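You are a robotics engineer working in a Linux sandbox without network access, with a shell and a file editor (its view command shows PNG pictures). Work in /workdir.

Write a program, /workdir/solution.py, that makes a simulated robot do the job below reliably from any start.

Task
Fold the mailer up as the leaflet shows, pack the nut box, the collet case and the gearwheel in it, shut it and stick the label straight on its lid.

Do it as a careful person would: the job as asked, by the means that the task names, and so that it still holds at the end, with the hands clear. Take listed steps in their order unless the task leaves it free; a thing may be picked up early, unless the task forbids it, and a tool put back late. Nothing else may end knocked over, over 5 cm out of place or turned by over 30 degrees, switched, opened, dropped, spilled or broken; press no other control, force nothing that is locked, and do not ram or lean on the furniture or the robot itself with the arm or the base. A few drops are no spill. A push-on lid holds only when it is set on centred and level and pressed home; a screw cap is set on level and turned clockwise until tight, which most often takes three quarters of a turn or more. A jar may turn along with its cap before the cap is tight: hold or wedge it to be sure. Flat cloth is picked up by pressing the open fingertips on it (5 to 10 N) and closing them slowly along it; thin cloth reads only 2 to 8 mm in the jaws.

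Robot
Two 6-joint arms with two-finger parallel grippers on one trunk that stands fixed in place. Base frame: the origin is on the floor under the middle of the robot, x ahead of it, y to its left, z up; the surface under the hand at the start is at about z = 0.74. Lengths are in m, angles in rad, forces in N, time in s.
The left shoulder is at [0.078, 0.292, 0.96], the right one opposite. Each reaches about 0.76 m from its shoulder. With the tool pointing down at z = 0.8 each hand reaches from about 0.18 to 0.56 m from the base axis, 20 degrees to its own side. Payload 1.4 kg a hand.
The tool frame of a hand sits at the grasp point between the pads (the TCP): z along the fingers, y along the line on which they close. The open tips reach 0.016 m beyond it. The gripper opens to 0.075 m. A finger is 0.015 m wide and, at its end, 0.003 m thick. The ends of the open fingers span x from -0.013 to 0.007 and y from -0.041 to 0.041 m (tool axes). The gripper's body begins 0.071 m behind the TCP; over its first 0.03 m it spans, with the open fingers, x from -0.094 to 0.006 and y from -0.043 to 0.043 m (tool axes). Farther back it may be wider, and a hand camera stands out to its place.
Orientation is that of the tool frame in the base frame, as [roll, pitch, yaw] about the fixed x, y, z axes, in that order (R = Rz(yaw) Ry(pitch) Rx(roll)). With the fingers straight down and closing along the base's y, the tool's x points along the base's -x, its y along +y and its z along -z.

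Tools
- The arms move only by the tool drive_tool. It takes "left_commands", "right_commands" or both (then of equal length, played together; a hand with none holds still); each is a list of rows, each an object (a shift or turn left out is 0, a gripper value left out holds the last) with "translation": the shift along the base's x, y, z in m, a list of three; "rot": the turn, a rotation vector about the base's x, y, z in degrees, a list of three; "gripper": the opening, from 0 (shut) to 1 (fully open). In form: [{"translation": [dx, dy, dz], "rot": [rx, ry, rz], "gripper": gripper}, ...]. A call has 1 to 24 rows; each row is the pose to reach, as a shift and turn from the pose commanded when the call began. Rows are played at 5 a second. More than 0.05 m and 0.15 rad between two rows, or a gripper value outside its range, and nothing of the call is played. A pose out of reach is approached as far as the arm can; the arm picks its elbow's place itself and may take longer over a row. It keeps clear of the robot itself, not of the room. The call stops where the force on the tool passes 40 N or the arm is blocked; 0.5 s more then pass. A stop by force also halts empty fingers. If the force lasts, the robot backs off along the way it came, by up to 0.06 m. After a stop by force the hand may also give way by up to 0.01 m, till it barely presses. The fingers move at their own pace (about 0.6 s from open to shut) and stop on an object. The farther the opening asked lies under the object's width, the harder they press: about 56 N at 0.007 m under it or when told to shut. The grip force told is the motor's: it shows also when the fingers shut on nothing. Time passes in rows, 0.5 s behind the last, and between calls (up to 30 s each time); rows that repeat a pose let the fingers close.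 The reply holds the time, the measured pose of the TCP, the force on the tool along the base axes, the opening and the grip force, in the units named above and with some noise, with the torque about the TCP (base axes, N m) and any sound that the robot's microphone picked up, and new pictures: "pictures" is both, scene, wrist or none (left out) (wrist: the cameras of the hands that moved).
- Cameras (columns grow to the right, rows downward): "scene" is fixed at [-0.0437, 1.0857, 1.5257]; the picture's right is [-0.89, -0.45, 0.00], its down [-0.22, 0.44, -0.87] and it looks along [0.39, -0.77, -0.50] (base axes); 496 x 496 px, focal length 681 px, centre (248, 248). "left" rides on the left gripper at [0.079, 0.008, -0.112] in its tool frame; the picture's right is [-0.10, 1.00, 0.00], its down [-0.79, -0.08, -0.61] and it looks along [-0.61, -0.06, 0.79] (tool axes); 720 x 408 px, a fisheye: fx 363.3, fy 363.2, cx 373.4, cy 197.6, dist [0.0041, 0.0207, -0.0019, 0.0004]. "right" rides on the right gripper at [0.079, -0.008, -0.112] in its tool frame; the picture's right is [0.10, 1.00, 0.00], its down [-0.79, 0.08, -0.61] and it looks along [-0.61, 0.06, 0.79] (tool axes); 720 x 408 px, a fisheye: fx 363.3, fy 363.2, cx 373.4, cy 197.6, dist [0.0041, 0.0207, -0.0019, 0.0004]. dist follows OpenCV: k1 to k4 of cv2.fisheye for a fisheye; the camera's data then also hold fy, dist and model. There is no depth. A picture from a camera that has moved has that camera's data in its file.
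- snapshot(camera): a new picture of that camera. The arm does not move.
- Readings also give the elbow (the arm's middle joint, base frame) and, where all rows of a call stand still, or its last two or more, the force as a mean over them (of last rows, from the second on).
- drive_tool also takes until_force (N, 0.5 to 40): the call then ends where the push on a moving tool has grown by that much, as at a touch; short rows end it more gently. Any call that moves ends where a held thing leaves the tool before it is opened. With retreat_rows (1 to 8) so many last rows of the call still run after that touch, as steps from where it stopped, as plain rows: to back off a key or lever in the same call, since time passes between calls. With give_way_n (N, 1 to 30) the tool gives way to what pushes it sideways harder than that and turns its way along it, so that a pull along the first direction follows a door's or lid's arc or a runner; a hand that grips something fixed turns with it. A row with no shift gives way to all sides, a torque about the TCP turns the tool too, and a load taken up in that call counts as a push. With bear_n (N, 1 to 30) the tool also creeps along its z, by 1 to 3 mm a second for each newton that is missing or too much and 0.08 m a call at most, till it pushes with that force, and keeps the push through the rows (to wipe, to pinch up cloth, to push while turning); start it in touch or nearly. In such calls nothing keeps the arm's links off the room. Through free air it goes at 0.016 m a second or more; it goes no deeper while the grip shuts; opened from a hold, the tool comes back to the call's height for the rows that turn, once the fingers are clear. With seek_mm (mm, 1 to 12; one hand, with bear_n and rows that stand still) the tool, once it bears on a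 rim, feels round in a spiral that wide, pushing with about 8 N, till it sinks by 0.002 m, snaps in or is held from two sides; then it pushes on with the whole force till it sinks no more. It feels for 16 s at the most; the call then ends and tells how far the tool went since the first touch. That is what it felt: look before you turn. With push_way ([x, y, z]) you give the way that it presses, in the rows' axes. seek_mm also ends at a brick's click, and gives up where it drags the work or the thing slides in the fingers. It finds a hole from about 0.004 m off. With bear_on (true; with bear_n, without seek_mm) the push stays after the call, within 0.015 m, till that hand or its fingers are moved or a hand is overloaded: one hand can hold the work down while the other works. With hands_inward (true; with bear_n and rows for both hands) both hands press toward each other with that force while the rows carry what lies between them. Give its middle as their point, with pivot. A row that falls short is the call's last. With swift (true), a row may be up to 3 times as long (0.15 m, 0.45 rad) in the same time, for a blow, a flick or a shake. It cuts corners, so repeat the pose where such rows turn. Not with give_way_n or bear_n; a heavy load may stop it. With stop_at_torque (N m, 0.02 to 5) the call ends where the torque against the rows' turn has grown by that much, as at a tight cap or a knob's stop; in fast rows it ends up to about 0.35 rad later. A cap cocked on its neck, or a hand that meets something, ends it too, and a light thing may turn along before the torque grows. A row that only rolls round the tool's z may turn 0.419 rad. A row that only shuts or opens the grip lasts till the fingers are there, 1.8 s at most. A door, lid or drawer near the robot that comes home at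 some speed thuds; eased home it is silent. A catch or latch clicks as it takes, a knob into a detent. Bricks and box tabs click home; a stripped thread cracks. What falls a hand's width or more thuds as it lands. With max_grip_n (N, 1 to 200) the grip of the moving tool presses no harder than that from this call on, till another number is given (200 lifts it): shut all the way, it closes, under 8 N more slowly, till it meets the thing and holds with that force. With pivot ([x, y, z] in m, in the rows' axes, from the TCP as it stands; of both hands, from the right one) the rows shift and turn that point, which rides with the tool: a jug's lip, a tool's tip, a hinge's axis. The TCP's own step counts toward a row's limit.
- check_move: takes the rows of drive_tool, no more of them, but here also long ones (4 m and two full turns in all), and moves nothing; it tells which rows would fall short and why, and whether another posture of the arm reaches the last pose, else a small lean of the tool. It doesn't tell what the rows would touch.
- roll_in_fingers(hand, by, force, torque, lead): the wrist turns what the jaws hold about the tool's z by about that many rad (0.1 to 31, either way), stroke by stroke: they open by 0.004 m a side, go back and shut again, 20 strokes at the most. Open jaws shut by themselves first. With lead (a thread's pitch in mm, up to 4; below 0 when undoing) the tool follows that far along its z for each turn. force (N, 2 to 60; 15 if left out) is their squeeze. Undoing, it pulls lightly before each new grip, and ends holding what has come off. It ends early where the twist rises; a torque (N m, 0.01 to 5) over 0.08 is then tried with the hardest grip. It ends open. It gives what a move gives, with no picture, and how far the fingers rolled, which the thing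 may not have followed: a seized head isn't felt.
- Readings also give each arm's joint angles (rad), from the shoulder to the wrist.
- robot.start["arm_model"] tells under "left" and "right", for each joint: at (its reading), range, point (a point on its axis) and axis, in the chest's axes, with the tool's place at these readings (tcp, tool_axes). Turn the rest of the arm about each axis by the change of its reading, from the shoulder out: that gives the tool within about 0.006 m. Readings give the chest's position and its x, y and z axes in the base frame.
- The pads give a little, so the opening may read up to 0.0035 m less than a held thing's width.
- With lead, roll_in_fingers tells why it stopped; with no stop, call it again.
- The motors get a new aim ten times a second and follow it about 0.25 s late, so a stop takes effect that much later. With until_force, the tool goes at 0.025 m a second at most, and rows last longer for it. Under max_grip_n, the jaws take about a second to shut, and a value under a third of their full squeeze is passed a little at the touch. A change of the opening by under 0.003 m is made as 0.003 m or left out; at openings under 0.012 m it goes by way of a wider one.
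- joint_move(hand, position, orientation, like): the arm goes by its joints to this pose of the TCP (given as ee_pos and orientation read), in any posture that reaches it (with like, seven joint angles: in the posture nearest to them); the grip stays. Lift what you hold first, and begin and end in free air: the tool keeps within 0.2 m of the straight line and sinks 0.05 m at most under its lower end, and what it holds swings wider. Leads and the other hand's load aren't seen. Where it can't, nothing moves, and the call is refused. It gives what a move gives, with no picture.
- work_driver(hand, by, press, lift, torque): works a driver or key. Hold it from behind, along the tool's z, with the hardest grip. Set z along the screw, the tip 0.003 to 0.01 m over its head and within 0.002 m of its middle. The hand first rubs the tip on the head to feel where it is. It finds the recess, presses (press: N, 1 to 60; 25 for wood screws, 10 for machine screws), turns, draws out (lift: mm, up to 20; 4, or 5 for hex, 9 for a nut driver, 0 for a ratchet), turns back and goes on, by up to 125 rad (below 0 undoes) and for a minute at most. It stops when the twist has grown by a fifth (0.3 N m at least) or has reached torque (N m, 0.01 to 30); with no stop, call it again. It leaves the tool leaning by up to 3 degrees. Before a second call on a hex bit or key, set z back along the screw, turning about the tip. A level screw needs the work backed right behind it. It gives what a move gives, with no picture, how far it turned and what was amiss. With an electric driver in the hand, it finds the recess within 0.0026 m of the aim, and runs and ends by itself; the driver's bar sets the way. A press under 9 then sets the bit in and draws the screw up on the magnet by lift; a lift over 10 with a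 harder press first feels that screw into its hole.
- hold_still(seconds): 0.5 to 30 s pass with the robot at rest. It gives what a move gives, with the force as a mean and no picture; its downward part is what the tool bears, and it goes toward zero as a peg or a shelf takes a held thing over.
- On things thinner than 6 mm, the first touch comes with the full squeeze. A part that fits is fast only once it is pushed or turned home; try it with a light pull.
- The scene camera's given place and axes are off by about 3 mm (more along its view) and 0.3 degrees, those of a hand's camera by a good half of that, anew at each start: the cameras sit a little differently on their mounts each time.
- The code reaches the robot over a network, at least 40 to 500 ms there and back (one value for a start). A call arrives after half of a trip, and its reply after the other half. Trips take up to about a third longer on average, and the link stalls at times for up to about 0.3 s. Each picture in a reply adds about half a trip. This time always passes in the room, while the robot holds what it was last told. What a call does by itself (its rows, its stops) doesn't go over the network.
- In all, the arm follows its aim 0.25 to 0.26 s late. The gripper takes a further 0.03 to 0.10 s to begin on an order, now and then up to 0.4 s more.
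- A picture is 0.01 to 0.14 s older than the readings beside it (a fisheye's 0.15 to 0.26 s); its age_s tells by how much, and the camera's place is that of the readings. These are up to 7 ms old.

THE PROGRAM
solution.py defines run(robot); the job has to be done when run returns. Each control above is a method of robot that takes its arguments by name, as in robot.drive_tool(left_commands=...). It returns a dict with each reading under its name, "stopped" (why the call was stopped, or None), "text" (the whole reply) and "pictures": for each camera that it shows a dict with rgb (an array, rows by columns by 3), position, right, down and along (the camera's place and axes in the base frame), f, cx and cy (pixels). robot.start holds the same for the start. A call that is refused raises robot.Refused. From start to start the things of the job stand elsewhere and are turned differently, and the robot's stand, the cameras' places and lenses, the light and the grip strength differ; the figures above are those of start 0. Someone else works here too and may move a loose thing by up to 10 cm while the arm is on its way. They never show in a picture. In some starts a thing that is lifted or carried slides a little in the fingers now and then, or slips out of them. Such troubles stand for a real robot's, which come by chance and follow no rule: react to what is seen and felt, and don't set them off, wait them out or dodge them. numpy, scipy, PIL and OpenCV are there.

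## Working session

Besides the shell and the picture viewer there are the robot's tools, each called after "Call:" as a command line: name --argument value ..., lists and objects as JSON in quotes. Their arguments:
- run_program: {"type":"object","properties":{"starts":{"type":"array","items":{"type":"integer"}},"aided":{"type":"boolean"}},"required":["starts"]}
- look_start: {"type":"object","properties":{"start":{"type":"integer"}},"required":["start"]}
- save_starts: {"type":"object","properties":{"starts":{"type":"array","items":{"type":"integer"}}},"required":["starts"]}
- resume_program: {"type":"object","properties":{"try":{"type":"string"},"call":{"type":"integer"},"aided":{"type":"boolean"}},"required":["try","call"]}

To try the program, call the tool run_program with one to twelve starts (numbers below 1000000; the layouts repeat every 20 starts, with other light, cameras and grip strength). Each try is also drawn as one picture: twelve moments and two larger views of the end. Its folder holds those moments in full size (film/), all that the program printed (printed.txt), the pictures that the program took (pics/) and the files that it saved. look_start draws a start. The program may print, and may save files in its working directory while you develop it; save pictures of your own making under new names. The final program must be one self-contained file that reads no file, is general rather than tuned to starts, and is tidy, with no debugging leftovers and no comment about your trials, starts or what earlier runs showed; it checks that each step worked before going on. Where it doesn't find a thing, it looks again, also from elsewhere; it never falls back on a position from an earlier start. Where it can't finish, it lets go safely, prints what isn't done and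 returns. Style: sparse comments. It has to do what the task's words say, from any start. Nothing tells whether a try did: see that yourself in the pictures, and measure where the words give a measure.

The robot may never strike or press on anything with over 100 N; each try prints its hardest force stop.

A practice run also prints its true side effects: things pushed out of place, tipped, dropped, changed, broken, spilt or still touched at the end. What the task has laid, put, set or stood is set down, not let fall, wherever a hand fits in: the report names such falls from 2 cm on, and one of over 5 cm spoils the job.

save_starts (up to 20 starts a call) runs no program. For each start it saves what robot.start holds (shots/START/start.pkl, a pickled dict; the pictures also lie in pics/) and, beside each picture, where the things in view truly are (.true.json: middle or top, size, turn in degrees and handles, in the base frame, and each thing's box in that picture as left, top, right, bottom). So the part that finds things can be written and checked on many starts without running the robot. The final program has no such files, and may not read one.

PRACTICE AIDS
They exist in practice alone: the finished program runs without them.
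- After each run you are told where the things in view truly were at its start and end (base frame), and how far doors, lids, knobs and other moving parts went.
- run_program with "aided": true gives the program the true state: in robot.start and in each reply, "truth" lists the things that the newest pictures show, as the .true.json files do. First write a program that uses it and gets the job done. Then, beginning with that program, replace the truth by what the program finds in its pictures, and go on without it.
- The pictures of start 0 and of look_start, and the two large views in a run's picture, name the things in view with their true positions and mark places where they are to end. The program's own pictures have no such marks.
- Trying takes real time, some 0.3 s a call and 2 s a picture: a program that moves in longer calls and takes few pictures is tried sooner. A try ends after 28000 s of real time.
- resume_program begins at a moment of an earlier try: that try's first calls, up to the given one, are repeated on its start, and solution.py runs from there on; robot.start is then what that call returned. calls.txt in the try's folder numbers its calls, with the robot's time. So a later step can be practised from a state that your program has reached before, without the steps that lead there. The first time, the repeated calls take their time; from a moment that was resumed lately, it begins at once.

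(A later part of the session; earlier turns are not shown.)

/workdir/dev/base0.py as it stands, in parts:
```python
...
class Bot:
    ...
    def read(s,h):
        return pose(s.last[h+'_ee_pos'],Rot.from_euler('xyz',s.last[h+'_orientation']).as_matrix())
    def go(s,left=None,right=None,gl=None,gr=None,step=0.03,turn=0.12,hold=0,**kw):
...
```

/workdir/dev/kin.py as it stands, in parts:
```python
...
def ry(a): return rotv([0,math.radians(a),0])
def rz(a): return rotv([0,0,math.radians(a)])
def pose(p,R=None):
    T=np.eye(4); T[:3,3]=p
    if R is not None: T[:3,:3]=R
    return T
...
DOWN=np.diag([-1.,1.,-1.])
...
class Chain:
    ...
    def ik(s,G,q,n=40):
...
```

Call:
run_program --starts '[0]' --aided true

```text
start 0: the program ran to its end; ended at 12 s after 6 calls; force stops 0; side effects: none; picture: runs/002_start0/film.png
truly, at the start (base frame, m): mailer middle [0.42, -0.067, 0.741], turned -92.0 degrees; nut box middle [0.379, 0.254, 0.748], turned 179.0 degrees; mailer inside top [0.424, -0.067, 0.743], turned -92.0 degrees; collet case middle [0.407, 0.375, 0.748], turned -47.0 degrees; gearwheel middle [0.479, 0.252, 0.748], turned -157.0 degrees; label middle [0.61, -0.28, 0.806], turned -90.0 degrees; mailer front wall middle [0.337, -0.064, 0.741], turned to 0.0 degrees (shut 90.0, open 0.0); mailer right front ear middle [0.334, -0.166, 0.741], turned to -0.0 degrees (shut 90.0, open 0.0); mailer right outer wall middle [0.416, -0.183, 0.741], turned to -0.0 degrees (shut 90.0, open 0.0); mailer left front ear middle [0.342, 0.039, 0.741], turned to -0.0 degrees (shut 90.0, open 0.0); mailer right wall top middle [0.414, -0.218, 0.741], turned to -0.0 degrees (shut 90.0, open 0.0); mailer right inner wall middle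 [0.413, -0.253, 0.741], turned to -0.0 degrees (shut 90.0, open 0.0); mailer left outer wall middle [0.425, 0.049, 0.741], turned to -0.0 degrees (shut 90.0, open 0.0); mailer back wall middle [0.504, -0.07, 0.741], turned to -0.0 degrees (shut 90.0, open 0.0); mailer right back ear middle [0.499, -0.172, 0.741], turned to 0.0 degrees (shut 90.0, open 0.0); mailer left wall top middle [0.426, 0.085, 0.741], turned to -0.0 degrees (shut 90.0, open 0.0)
truly, at the end (base frame, m): mailer middle [0.42, -0.067, 0.741], turned -92.0 degrees; nut box middle [0.379, 0.254, 0.748], turned 179.0 degrees; mailer inside top [0.424, -0.067, 0.743], turned -92.0 degrees; collet case middle [0.407, 0.375, 0.748], turned -47.0 degrees; gearwheel middle [0.479, 0.252, 0.748], turned -157.0 degrees; label middle [0.61, -0.28, 0.806], turned -90.0 degrees; mailer back wall middle [0.504, -0.07, 0.741], turned to -0.0 degrees (shut 90.0, open 0.0); mailer lid middle [0.587, -0.073, 0.741], turned to -0.0 degrees (shut 90.0, open 0.0); mailer right back ear middle [0.499, -0.172, 0.741], turned to 0.0 degrees (shut 90.0, open 0.0); mailer left back ear middle [0.507, 0.033, 0.741], turned to 0.0 degrees (shut 90.0, open 0.0); mailer right lid wing middle [0.583, -0.169, 0.741], turned to 0.0 degrees (shut 90.0, open 0.0); mailer right outer wall middle [0.416, -0.183, 0.741], turned to -0.0 degrees (shut 90.0, open 0.0); mailer left lid wing middle [0.59, 0.023, 0.741], turned to 0.0 degrees (shut 90.0, open 0.0); mailer left outer wall middle [0.425, 0.049, 0.741], turned to -0.0 degrees (shut 90.0, open 0.0); mailer left inner wall middle [0.427, 0.12, 0.741], turned to -0.0 degrees (shut 90.0, open 0.0); mailer front wall middle [0.337, -0.064, 0.741], turned to 0.0 degrees (shut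 90.0, open 0.0)
truly, parts that move: mailer front wall turns from 90 (shut) to 0 (open) degrees: 0 at the start, 0 to 0 on the way, 0 at the end; mailer right front ear turns from 90 (shut) to 0 (open) degrees: -0 at the start, -0 to -0 on the way, -0 at the end; mailer right outer wall turns from 90 (shut) to 0 (open) degrees: -0 at the start, -0 to -0 on the way, -0 at the end; mailer left front ear turns from 90 (shut) to 0 (open) degrees: -0 at the start, -0 to -0 on the way, -0 at the end; mailer right wall top turns from 90 (shut) to 0 (open) degrees: -0 at the start, -0 to -0 on the way, -0 at the end; mailer right inner wall turns from 90 (shut) to 0 (open) degrees: -0 at the start, -0 to -0 on the way, -0 at the end; mailer left outer wall turns from 90 (shut) to 0 (open) degrees: -0 at the start, -0 to -0 on the way, -0 at the end; mailer back wall turns from 90 (shut) to 0 (open) degrees: -0 at the start, -0 to -0 on the way, -0 at the end
.424, -0.067, 0.743], 'size': [0.122, 0.076], 'yaw': -92.0}, {'name': 'collet case', 'centre': [0.407, 0.375, 0.748], 'size': [0.06, 0.038, 0.017], 'yaw': -47.0, 'tilt': 0, 'foot_top_z': [0.74, 0.757]}, {'name': 'gearwheel', 'centre': [0.479, 0.252, 0.748], 'size': [0.039, 0.039, 0.017], 'yaw': -157.0, 'tilt': 0, 'foot_top_z': [0.74, 0.757]}, {'name': 'label', 'centre': [0.61, -0.28, 0.806], 'size': [0.06, 0.085, 0.0], 'yaw': -90.0, 'tilt': 0, 'foot_top_z': [0.805, 0.806]}, {'name': 'mailer back wall', 'centre': [0.504, -0.07, 0.741], 'moves': 'turns', 'axis': [-0.04, -1.0, 0.0], 'pivot': [0.472, -0.069, 0.741], 'now': -0.0, 'shut_open': [90.0, 0.0]}, {'name': 'mailer lid', 'centre': [0.587, -0.073, 0.741], 'moves': 'turns', 'axis': [-0.04, -1.0, 0.0], 'pivot': [0.537, -0.071, 0.741], 'now': -0.0, 'shut_open': [90.0, 0.0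]}, {'name': 'mailer right back ear', 'centre': [0.499, -0.172, 0.741], 'handles': [[0.494, -0.189, 0.741]], 'moves': 'turns', 'axis': [-1.0, 0.04, 0.0], 'pivot': [0.502, -0.15, 0.741], 'now': 0.0, 'shut_open': [90.0, 0.0]}, {'name': 'mailer left back ear', 'centre': [0.507, 0.033, 0.741], 'handles': [[0.503, 0.05, 0.741]], 'moves': 'turns', 'axis': [1.0, -0.04, 0.0], 'pivot': [0.508, 0.01, 0.741], 'now': 0.0, 'shut_open': [90.0, 0.0]}, {'name': 'mailer right lid wing', 'centre': [0.583, -0.169, 0.741], 'handles': [[0.591, -0.193, 0.741]], 'moves': 'turns', 'axis': [-1.0, 0.04, 0.0], 'pivot': [0.582, -0.145, 0.741], 'now': 0.0, 'shut_open': [90.0, 0.0]}, {'name': 'mailer right outer wall', 'centre': [0.416, -0.183, 0.741], 'moves': 'turns', 'axis': [-1.0, 0.04, 0.0], 'pivot': [0.417, -0.15, 0.741], 'now': -0.0, 'shut_open': [90.0, 0.0]}, {'name': 'mailer left lid wing', 'centre': [0.59, 0.023, 0.741], 'handles': [[0.6, 0.047, 0.741]], 'moves': 'turns', 'axis': [1.0, -0.04, 0.0], 'pivot': [0.588, -0.001, 0.741], 'now': 0.0, 'shut_open': [90.0, 0.0]}, {'name': 'mailer left outer wall', 'centre': [0.425, 0.049, 0.741], 'moves': 'turns', 'axis': [1.0, -0.04, 0.0], 'pivot': [0.423, 0.017, 0.741], 'now': -0.0, 'shut_open': [90.0, 0.0]}, {'name': 'mailer left inner wall', 'centre': [0.427, 0.12, 0.741], 'handles': [[0.428, 0.144, 0.741]], 'moves': 'turns', 'axis': [1.0, -0.04, 0.0], 'pivot': [0.426, 0.088, 0.741], 'now': -0.0, 'shut_open': [90.0, 0.0]}, {'name': 'mailer front wall', 'centre': [0.337, -0.064, 0.741], 'moves': 'turns', 'axis': [0.04, 1.0, 0.0], 'pivot': [0.369, -0.065, 0.741], 'now': 0.0, 'shut_open': [90.0, 0.0]}], 'pictures': {}}
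```

```bash
cd /workdir; ls -R runs/002_start0 | head -60; cat runs/002_start0/calls.txt | cut -c1-300; cut -c1-600 runs/002_start0/printed.txt | head -60
```

```text
runs/002_start0:
calls.txt
film
film.png
pics
printed.txt
solution.py

runs/002_start0/film:
00_0s.png
01_0s.png
02_3s.png
03_3s.png
04_3s.png
05_3s.png
06_8s.png
07_8s.png
08_8s.png
09_8s.png
10_12s.png
11_12s.png

runs/002_start0/pics:
000_left.json
000_left.png
000_right.json
000_right.png
000_scene.json
000_scene.png
001_left.json
001_left.png
001_right.json
001_right.png
001_scene.json
001_scene.png
002_left.json
002_left.png
002_right.json
002_right.png
003_left.json
003_left.png
003_right.json
003_right.png
004_scene.json
004_scene.png
005_left.json
005_left.png
005_right.json
005_right.png
1 3.2 s drive_tool
2 5.6 s drive_tool
3 8.2 s drive_tool
4 8.4 s snapshot
5 11.5 s drive_tool
6 11.8 s check_move
['stopped', 'text', 'clock', 'left_ee_pos', 'left_orientation', 'left_wrist_force', 'left_moment', 'left_opening', 'left_gripper_force', 'left_joint angles', 'left_elbow', 'right_ee_pos', 'right_orientation', 'right_wrist_force', 'right_moment', 'right_opening', 'right_gripper_force', 'right_joint angles', 'right_elbow', 'chest position', 'chest axes', 'truth', 'pictures', 'arm_model'] ['Refused', '__class__', '__delattr__', '__dict__', '__dir__', '__doc__', '__eq__', '__firstlineno__', '__format__', '__ge__', '__getattr__', '__getattribute__', '__getstate__', '__gt__', '__hash__', '__init__',
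clock: 3.2
left_ee_pos: [0.3307, 0.3003, 0.9818]
left_orientation: [3.14, 1.309, 3.136]
left_wrist_force: [0.4, -1.0, -0.3]
left_mean force: [0.57, -0.72, 1.02]
left_moment: [-0.02, 0.03, 0.01]
left_opening: 0.0749
left_gripper_force: 0.1
left_joint angles: [-0.005, -0.997, 0.0, 2.875, -0.045, 1.564, -0.003]
left_elbow: [-0.1418, 0.2989, 1.103]
right_ee_pos: [0.56, -0.219, 0.9318]
right_orientation: [-3.14, 0.442, 3.14]
right_wrist_force: [-0.9, 0.1, -0.1]
right_mean force: [-3.35, -0.63, -0.75]
right_moment: [0.0, -0.01, -0.03]
right_opening: 0.0749
right_gripper_force: 0.0
right_joint angles: [0.173, 0.712, 0.0, 1.065, 0.93, 1.646, 0.157]
right_elbow: [0.2499, -0.267, 1.1598]
left joints allow a turn about the tool's z of: [1.745, -1.745]
right joints allow a turn about the tool's z of: [1.92, -2.269]
chest position: [-0.0, -0.0001, 0.9601]
chest axes: [[1.0, 0.0, 0.0], [0.0, 1.0, 0.0], [0.0, 0.0, 1.0]]
['stopped', 'text', 'clock', 'left_ee_pos', 'left_orientation', 'left_wrist_force', 'left_mean force', 'left_moment', 'left_opening', 'left_gripper_force', 'left_joint angles', 'left_elbow', 'right_ee_pos', 'right_orientation', 'right_wrist_force', 'right_mean force', 'right_moment', 'right_opening', 'right_gripper_force', 'right_joint angles', 'right_elbow', "left joints allow a turn about the tool's z of", "right joints allow a turn about the tool's z of", 'chest position', 'chest axes', 'truth', 'pictures']
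2.829622507095337
clock: 5.6
left_ee_pos: [0.4498, 0.2038, 0.9275]
left_orientation: [-3.123, 1.483, -3.119]
left_wrist_force: [-0.4, -0.4, 0.5]
left_mean force: [-0.5, 0.86, 0.02]
left_moment: [-0.04, 0.0, -0.02]
left_opening: 0.0749
left_gripper_force: 0.0
left_joint angles: [0.401, 0.169, 0.0, 2.765, -1.267, 1.974, 0.038]
left_elbow: [0.1188, 0.2751, 1.2201]
right_ee_pos: [0.4613, -0.281, 0.8712]
right_orientation: [-3.138, 1.138, -3.14]
right_wrist_force: [-0.3, -0.1, 0.7]
right_mean force: [-0.74, 0.24, 0.7]
right_moment: [-0.04, 0.0, 0.0]
right_opening: 0.0749
right_gripper_force: 0.1
right_joint angles: [0.073, 0.155, 0.0, 2.63, -0.782, 1.639, 0.03]
right_elbow: [0.121, -0.296, 1.221]
left joints allow a turn about the tool's z of: [1.745, -1.396]
right joints allow a turn about the tool's z of: [2.094, -2.094]
chest position: [-0.0, -0.0001, 0.9601]
chest axes: [[1.0, 0.0, 0.0], [0.0, 1.0, 0.0], [0.0, 0.0, 1.0]]
4.968132734298706
clock: 8.2
left_ee_pos: [0.4477, 0.359, 0.9325]
left_orientation: [-3.133, 1.487, -3.13]
left_wrist_force: [-1.0, -0.1, -0.4]
left_moment: [-0.05, -0.05, 0.01]
left_opening: 0.0749
left_gripper_force: 0.1
left_joint angles: [-0.253, 0.103, 0.0, 2.817, -1.264, 1.321, -0.021]
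left_elbow: [0.106, 0.3119, 1.2229]
right_ee_pos: [0.5466, -0.1061, 0.8722]
```

```bash
cd /workdir; cat > dev/m.py <<'E'
import sys,cv2,numpy as np
# m.py out cols scale files...
out,cols,sc=sys.argv[1],int(sys.argv[2]),float(sys.argv[3])
ims=[]
for f in sys.argv[4:]:
    im=cv2.imread(f)
    if im is None: continue
    im=cv2.resize(im,None,fx=sc,fy=sc,interpolation=cv2.INTER_CUBIC if sc>1 else cv2.INTER_AREA)
    cv2.putText(im,f.split('/')[-1][:-4],(4,14),0,0.5,(0,255,255),1); ims.append(im)
H=max(i.shape[0] for i in ims);W=max(i.shape[1] for i in ims)
rows=(len(ims)+cols-1)//cols
o=np.zeros((rows*H,cols*W,3),np.uint8)
for k,i in enumerate(ims): o[k//cols*H:k//cols*H+i.shape[0],k%cols*W:k%cols*W+i.shape[1]]=i
cv2.imwrite(out,o)
E
P=runs/002_start0/pics; python3 dev/m.py v/a.png 2 1.3 $P/00[1235]_left.png $P/00[1235]_right.png
```

```text
(no output)
```

View /workdir/v/a.png

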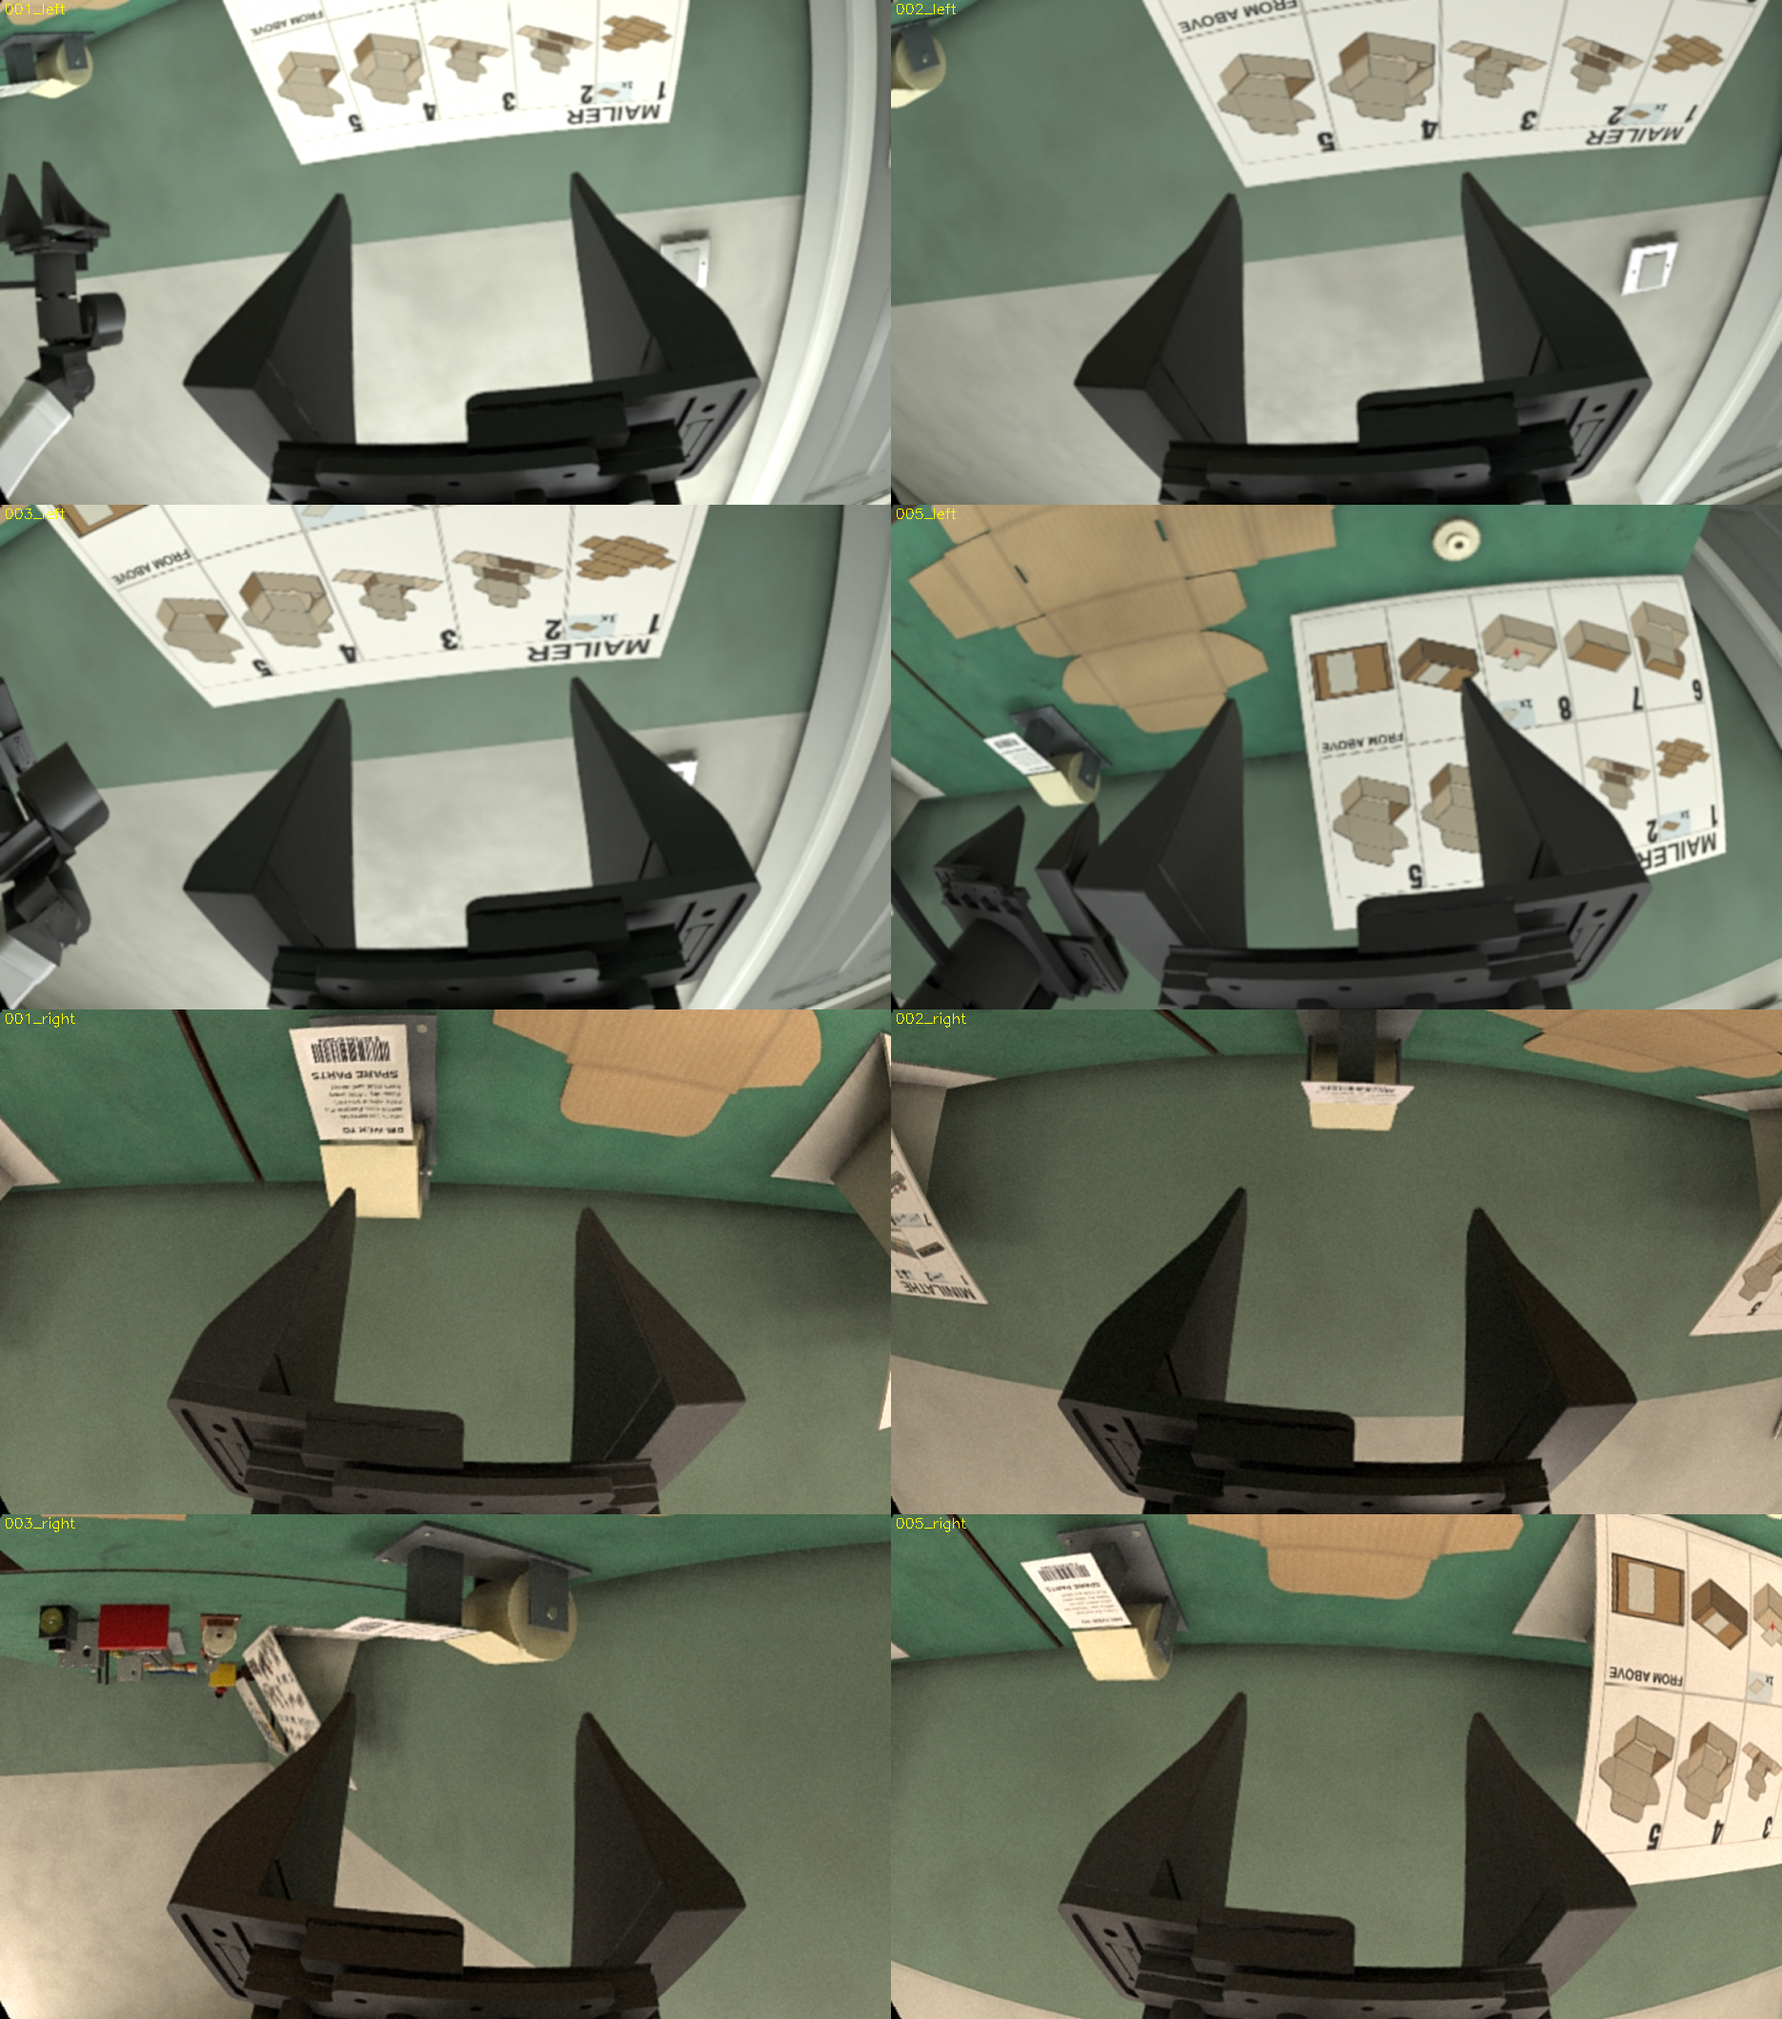

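View /workdir/runs/002_start0/film.png

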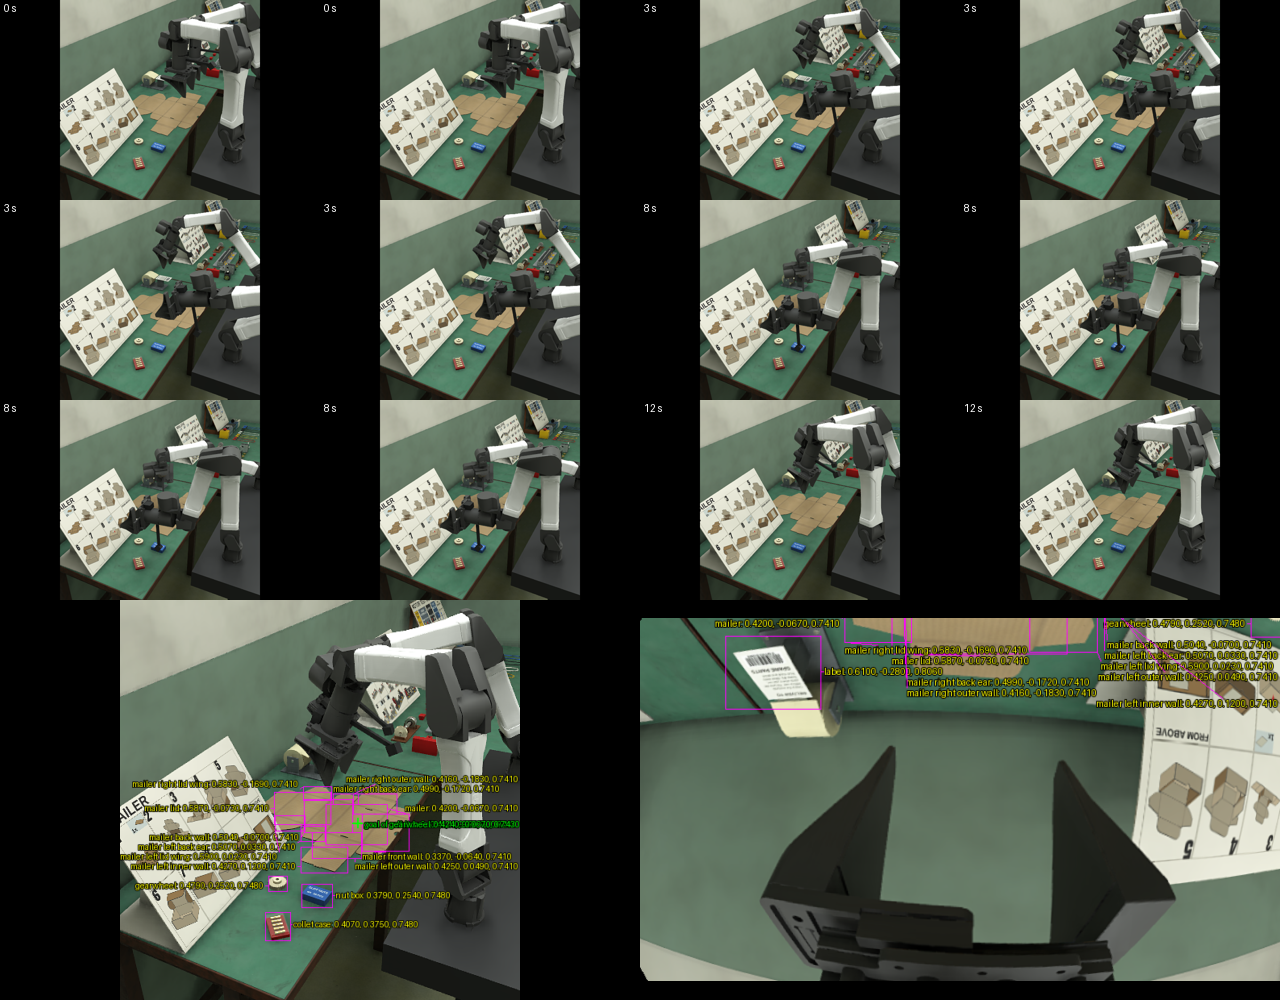

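```bash
cd /workdir/dev; cat > e2.py <<'E'
def run(robot):
    b=Bot(robot)
    M=[t for t in robot.start['truth'] if t['name']=='mailer']
    c=np.array(M[0]['centre']); 
    out=[]
    park={'left':pose([0.25,0.4,1.0],DOWN),'right':pose([0.25,-0.45,1.0],DOWN)}
    ch={h:Chain(robot.start['arm_model'][h],np.array(robot.start['chest position'])) for h in park}
    for h,o,sg in(('right','left',-1),('left','right',1)):
        b.go(**{o:park[o]})
        for (dx,dy,z,yaw,p) in [(-0.05,0,0.95,0,15),(0.0,0,0.93,0,25),(0.05,0,0.90,0,25),(-0.05,0,0.86,0,0),(-0.05,0.06,0.86,0,0),(-0.05,0,0.86,0,0),(-0.05,-0.06,0.86,0,0),(-0.05,0,0.86,0,0),
                (0,0,0.80,0,0),(0,0.03*sg,0.85,-45*sg,0),(0,0.03*sg,0.85,-90*sg,0),(0,0.03*sg,0.85,-45*sg,0),(0,0.05*sg,0.80,-90*sg,-30),(0,0.0,0.85,30*sg,0),(-0.1,0,0.80,0,-25),(0.1,0,0.85,0,10),(0.0,0.1*sg,0.85,0,10)]:
            G=pose([c[0]+dx,c[1]+dy,z],rz(yaw)@ry(p)@DOWN)
            q,e=ch[h].ik(G,np.array(b.last[h+'_joint angles'])[J])
            if e>1e-3: print('skip',h,dx,dy,z,yaw,p); continue
            r=b.go(**{h:G},hold=2,pictures='wrist'); r['cmd']=G; r['hand']=h; out.append(r)
        b.go(**{h:pose([c[0]-0.05,c[1],1.0],DOWN)})
    b.go(left=pose([c[0]+0.05,0.3,0.92],ry(-15)@DOWN),hold=2,pictures='wrist')
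    b.go(left=pose([c[0]+0.1,0.3,1.0],ry(-15)@DOWN),hold=2,pictures='wrist')
    pickle.dump((robot.start,out),open('survey.pkl','wb'))
E
cat kin.py base0.py e2.py > ../solution.py
```

```text
(no output)
```

Call:
run_program --starts '[0,9]' --aided true

```text
start 0: the program ran to its end; ended at 61 s after 25 calls; force stops 0; side effects: none; picture: runs/003_start0/film.png
truly, at the start (base frame, m): mailer middle [0.42, -0.067, 0.741], turned -92.0 degrees; nut box middle [0.379, 0.254, 0.748], turned 179.0 degrees; mailer inside top [0.424, -0.067, 0.743], turned -92.0 degrees; collet case middle [0.407, 0.375, 0.748], turned -47.0 degrees; gearwheel middle [0.479, 0.252, 0.748], turned -157.0 degrees; label middle [0.61, -0.28, 0.806], turned -90.0 degrees; mailer front wall middle [0.337, -0.064, 0.741], turned to 0.0 degrees (shut 90.0, open 0.0); mailer right front ear middle [0.334, -0.166, 0.741], turned to -0.0 degrees (shut 90.0, open 0.0); mailer right outer wall middle [0.416, -0.183, 0.741], turned to -0.0 degrees (shut 90.0, open 0.0); mailer left front ear middle [0.342, 0.039, 0.741], turned to -0.0 degrees (shut 90.0, open 0.0); mailer right wall top middle [0.414, -0.218, 0.741], turned to -0.0 degrees (shut 90.0, open 0.0); mailer right inner wall middle [0.413, -0.253, 0.741], turned to -0.0 degrees (shut 90.0, open 0.0); mailer left outer wall middle [0.425, 0.049, 0.741], turned to -0.0 degrees (shut 90.0, open 0.0); mailer back wall middle [0.504, -0.07, 0.741], turned to -0.0 degrees (shut 90.0, open 0.0); mailer right back ear middle [0.499, -0.172, 0.741], turned to 0.0 degrees (shut 90.0, open 0.0); mailer left wall top middle [0.426, 0.085, 0.741], turned to -0.0 degrees (shut 90.0, open 0.0)
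truly, at the end (base frame, m): mailer middle [0.42, -0.067, 0.741], turned -92.0 degrees; nut box middle [0.379, 0.254, 0.748], turned 179.0 degrees; mailer inside top [0.424, -0.067, 0.743], turned -92.0 degrees; collet case middle [0.407, 0.375, 0.748], turned -47.0 degrees; gearwheel middle [0.479, 0.252, 0.748], turned -157.0 degrees; label middle [0.61, -0.28, 0.806], turned -90.0 degrees; leaflet middle [0.632, 0.309, 0.873], turned -88.0 degrees; motor module middle [0.29, -0.581, 0.766], turned -90.0 degrees; red gear guard middle [0.39, -0.585, 0.765], turned -90.0 degrees; mailer left inner wall middle [0.427, 0.12, 0.741], turned to -0.0 degrees (shut 90.0, open 0.0); headstock middle [0.319, -0.675, 0.776], turned -90.0 degrees; mailer left wall top middle [0.426, 0.085, 0.741], turned to -0.0 degrees (shut 90.0, open 0.0); mailer left outer wall middle [0.425, 0.049, 0.741], turned to -0.0 degrees (shut 90.0, open 0.0); mailer left back ear middle [0.507, 0.033, 0.741], turned to 0.0 degrees (shut 90.0, open 0.0); mailer right inner wall middle [0.413, -0.253, 0.741], turned to -0.0 degrees (shut 90.0, open 0.0); mailer left lid wing middle [0.59, 0.023, 0.741], turned to 0.0 degrees (shut 90.0, open 0.0)
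truly, parts that move: mailer front wall turns from 90 (shut) to 0 (open) degrees: 0 at the start, 0 to 0 on the way, 0 at the end; mailer right front ear turns from 90 (shut) to 0 (open) degrees: -0 at the start, -0 to -0 on the way, -0 at the end; mailer right outer wall turns from 90 (shut) to 0 (open) degrees: -0 at the start, -0 to -0 on the way, -0 at the end; mailer left front ear turns from 90 (shut) to 0 (open) degrees: -0 at the start, -0 to -0 on the way, -0 at the end; mailer right wall top turns from 90 (shut) to 0 (open) degrees: -0 at the start, -0 to -0 on the way, -0 at the end; mailer right inner wall turns from 90 (shut) to 0 (open) degrees: -0 at the start, -0 to -0 on the way, -0 at the end; mailer left outer wall turns from 90 (shut) to 0 (open) degrees: -0 at the start, -0 to -0 on the way, -0 at the end; mailer back wall turns from 90 (shut) to 0 (open) degrees: -0 at the start, -0 to -0 on the way, -0 at the end
skip right -0.05 0 0.95 0 15
skip right 0.0 0 0.93 0 25
skip right 0.05 0 0.9 0 25
skip right 0.1 0 0.85 0 10
skip left -0.05 0 0.95 0 15
skip left 0.0 0 0.93 0 25
skip left 0.05 0 0.9 0 25
skip left -0.05 -0.06 0.86 0 0
skip left 0 0 0.8 0 0
skip left 0 0.03 0.85 -45 0
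skip left 0 0.03 0.85 -90 0
skip left 0 0.03 0.85 -45 0
skip left 0 0.0 0.85 30 0
skip left 0.1 0 0.85 0 10
skip left 0.0 0.1 0.85 0 10

start 9: the program ran to its end; ended at 66 s after 28 calls; force stops 0; side effects: none; picture: runs/003_start9/film.png
truly, at the start (base frame, m): mailer middle [0.38, -0.086, 0.741], turned -84.0 degrees; nut box middle [0.446, 0.284, 0.748], turned 22.0 degrees; mailer inside top [0.384, -0.085, 0.743], turned -84.0 degrees; collet case middle [0.367, 0.377, 0.748], turned -94.0 degrees; gearwheel middle [0.304, 0.219, 0.748], turned -131.0 degrees; label middle [0.56, -0.28, 0.806], turned -90.0 degrees; mailer left inner wall middle [0.36, 0.1, 0.741], turned to -0.0 degrees (shut 90.0, open 0.0); mailer front wall middle [0.296, -0.095, 0.741], turned to 0.0 degrees (shut 90.0, open 0.0); mailer left wall top middle [0.364, 0.065, 0.741], turned to -0.0 degrees (shut 90.0, open 0.0); mailer left front ear middle [0.287, 0.007, 0.741], turned to -0.0 degrees (shut 90.0, open 0.0); mailer left outer wall middle [0.367, 0.03, 0.741], turned to -0.0 degrees (shut 90.0, open 0.0); mailer right front ear middle [0.308, -0.197, 0.741], turned to -0.0 degrees (shut 90.0, open 0.0); mailer left back ear middle [0.451, 0.025, 0.741], turned to 0.0 degrees (shut 90.0, open 0.0); mailer right outer wall middle [0.392, -0.201, 0.741], turned to -0.0 degrees (shut 90.0, open 0.0); mailer back wall middle [0.463, -0.077, 0.741], turned to -0.0 degrees (shut 90.0, open 0.0); leaflet middle [0.634, 0.293, 0.873], turned -91.0 degrees
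truly, at the end (base frame, m): mailer middle [0.38, -0.086, 0.741], turned -84.0 degrees; nut box middle [0.446, 0.284, 0.748], turned 22.0 degrees; mailer inside top [0.384, -0.085, 0.743], turned -84.0 degrees; collet case middle [0.367, 0.377, 0.748], turned -94.0 degrees; gearwheel middle [0.304, 0.219, 0.748], turned -131.0 degrees; label middle [0.56, -0.28, 0.806], turned -90.0 degrees; leaflet middle [0.634, 0.293, 0.873], turned -91.0 degrees; motor module middle [0.24, -0.581, 0.766], turned -90.0 degrees; red gear guard middle [0.34, -0.584, 0.765], turned -90.0 degrees; headstock middle [0.27, -0.675, 0.776], turned -90.0 degrees; mailer right inner wall middle [0.399, -0.272, 0.741], turned to -0.0 degrees (shut 90.0, open 0.0); mailer left inner wall middle [0.36, 0.1, 0.741], turned to -0.0 degrees (shut 90.0, open 0.0); spindle gear middle [0.45, -0.643, 0.767], turned 0.0 degrees; mailer right wall top middle [0.396, -0.237, 0.741], turned to -0.0 degrees (shut 90.0, open 0.0); mailer right front ear middle [0.308, -0.197, 0.741], turned to -0.0 degrees (shut 90.0, open 0.0); mailer left wall top middle [0.364, 0.065, 0.741], turned to -0.0 degrees (shut 90.0, open 0.0)
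truly, parts that move: mailer left inner wall turns from 90 (shut) to 0 (open) degrees: -0 at the start, -0 to -0 on the way, -0 at the end; mailer front wall turns from 90 (shut) to 0 (open) degrees: 0 at the start, 0 to 0 on the way, 0 at the end; mailer left wall top turns from 90 (shut) to 0 (open) degrees: -0 at the start, -0 to -0 on the way, -0 at the end; mailer left front ear turns from 90 (shut) to 0 (open) degrees: -0 at the start, -0 to -0 on the way, -0 at the end; mailer left outer wall turns from 90 (shut) to 0 (open) degrees: -0 at the start, -0 to -0 on the way, -0 at the end; mailer right front ear turns from 90 (shut) to 0 (open) degrees: -0 at the start, -0 to -0 on the way, -0 at the end; mailer left back ear turns from 90 (shut) to 0 (open) degrees: 0 at the start, 0 to 0 on the way, 0 at the end; mailer right outer wall turns from 90 (shut) to 0 (open) degrees: -0 at the start, -0 to -0 on the way, -0 at the end
skip right -0.05 0 0.95 0 15
skip right 0.0 0 0.93 0 25
skip right 0.05 0 0.9 0 25
skip right 0.1 0 0.85 0 10
skip left -0.05 0 0.95 0 15
skip left 0.0 0 0.93 0 25
skip left 0.05 0 0.9 0 25
skip left -0.05 -0.06 0.86 0 0
skip left 0 0.03 0.85 -45 0
skip left 0 0.03 0.85 -90 0
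skip left 0 0.03 0.85 -45 0
skip left 0.1 0 0.85 0 10
```

```bash
cd /workdir/dev; ls ../runs/003_start0; cat > cam.py <<'E'
def cam_pose(p):
    R=np.array([p['right'],p['down'],p['along']],float).T
    u,_,vt=np.linalg.svd(R)
    return pose(p['position'],u@vt)
def project(p,X,C):
    Y=(np.asarray(X,float)-C[:3,3])@C[:3,:3]
    if p.get('model')=='fisheye':
        r=np.hypot(Y[...,0],Y[...,1])+1e-12; t=np.arctan2(r,Y[...,2]); k=p['dist']; t2=t*t
        d=t*(1+t2*(k[0]+t2*(k[1]+t2*(k[2]+t2*k[3]))))/r
        return np.stack([p['cx']+p['f']*d*Y[...,0],p['cy']+p['fy']*d*Y[...,1]],-1)
    z=np.maximum(Y[...,2],1e-3)
    return np.stack([p['cx']+p['f']*Y[...,0]/z,p['cy']+p['f']*Y[...,1]/z],-1)
def rays(p,uv,C):
    uv=np.asarray(uv,float)
    x=(uv[...,0]-p['cx'])/p['f']; y=(uv[...,1]-p['cy'])/p.get('fy',p['f'])
    if p.get('model')=='fisheye':
        d=np.hypot(x,y)+1e-12; t=d.copy(); k=p['dist']
        for _ in range(8):
            t2=t*t; t=d/(1+t2*(k[0]+t2*(k[1]+t2*(k[2]+t2*k[3]))))
        v=np.stack([np.sin(t)*x/d,np.sin(t)*y/d,np.cos(t)],-1)
    else:
        v=np.stack([x,y,np.ones_like(x)],-1); v/=np.linalg.norm(v,axis=-1,keepdims=True)
    return v@C[:3,:3].T
def on_plane(p,uv,C,z):
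    v=rays(p,uv,C); return C[:3,3]+v*((z-C[2,3])/v[...,2])[...,None]
def top_view(p,C,F,x0,x1,y0,y1,res):
    X,Y=np.meshgrid(np.arange(x1,x0,-res),np.arange(y1,y0,-res),indexing='ij')
    P=np.stack([X,Y,0*X],-1)@F[:3,:3].T+F[:3,3]
    uv=project(p,P,C).astype(np.float32)
    return cv2.remap(p['rgb'],uv[...,0],uv[...,1],cv2.INTER_CUBIC)
E
cat > tools.py <<'E'
import json,pickle,glob,sys
exec(open('/workdir/dev/kin.py').read()); exec(open('/workdir/dev/cam.py').read())
np.set_printoptions(suppress=True,precision=4,linewidth=200)
def load(f):
    p=json.load(open(f[:-4]+'.json')); p['rgb']=cv2.imread(f)[...,::-1].copy(); return p
def save(n,im): cv2.imwrite('/workdir/v/'+n,np.ascontiguousarray(im[...,::-1]))
S0=pickle.load(open('/workdir/shots/0/start.pkl','rb'))
CH={h:Chain(S0['arm_model'][h],np.array(S0['chest position'])) for h in('left','right')}
E
python3 - <<'E'
exec(open('/workdir/dev/tools.py').read())
p=load('/workdir/shots/5/pics/000_scene.png'); a=top_view(p,cam_pose(p),pose([0.337,0.044,0.743],rz(2)),-0.14,0.3,-0.24,0.24,0.0005)
p=load('/workdir/shots/18/pics/000_scene.png'); b=top_view(p,cam_pose(p),pose([0.308,-0.131,0.743],rz(20)),-0.14,0.3,-0.24,0.24,0.0005)
im=np.hstack([a,b]).copy()
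for k in range(-14,31,2):
    y=int((0.3-k*0.01)/0.0005); cv2.line(im,(0,y),(8,y),(255,255,0)); cv2.putText(im,str(k*10),(10,y+4),0,0.35,(255,255,0))
for k in range(-24,25,2):
    x=int((0.24-k*0.01)/0.0005); cv2.line(im,(x,0),(x,8),(255,255,0)); cv2.putText(im,str(k*10),(x-10,20),0,0.35,(255,255,0))
save('a.png',im)
ch=CH['right']
for z,pit in((0.76,0),(0.83,0),(0.90,0),(0.76,-20),(0.76,-45),(0.76,20)):
    print('z',z,'pitch',pit)
    for y in np.arange(0.2,-0.31,-0.1):
        ok=[x for x in np.arange(0.1,0.8,0.02) if ch.ik(pose([x,y,z],rz(np.degrees(np.arctan2(y+0.3,x-0.06)))@ry(pit)@DOWN),ch.q0)[1]<1e-3]
        print('  y %.1f'%y,('%.2f-%.2f'%(min(ok),max(ok)) if ok else '-'),end=';')
    print()
E
```

```text
calls.txt
film
film.png
pics
printed.txt
solution.py
survey.pkl
z 0.76 pitch 0
  y 0.2 -;  y 0.1 0.10-0.34;  y 0.0 0.10-0.44;  y -0.1 0.10-0.50;  y -0.2 0.10-0.54;  y -0.3 0.12-0.54;
z 0.83 pitch 0
  y 0.2 -;  y 0.1 0.10-0.32;  y 0.0 0.10-0.42;  y -0.1 0.10-0.48;  y -0.2 0.10-0.52;  y -0.3 0.10-0.54;
z 0.9 pitch 0
  y 0.2 -;  y 0.1 0.10-0.26;  y 0.0 0.10-0.40;  y -0.1 0.10-0.46;  y -0.2 0.10-0.50;  y -0.3 0.10-0.50;
z 0.76 pitch -20
  y 0.2 0.10-0.34;  y 0.1 0.10-0.46;  y 0.0 0.10-0.54;  y -0.1 0.10-0.60;  y -0.2 0.16-0.62;  y -0.3 0.20-0.62;
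z 0.76 pitch -45
  y 0.2 0.10-0.50;  y 0.1 0.10-0.60;  y 0.0 0.10-0.66;  y -0.1 0.20-0.70;  y -0.2 0.30-0.72;  y -0.3 0.32-0.72;
z 0.76 pitch 20
  y 0.2 -;  y 0.1 0.10-0.12;  y 0.0 0.10-0.32;  y -0.1 0.10-0.40;  y -0.2 0.10-0.44;  y -0.3 0.10-0.46;
```

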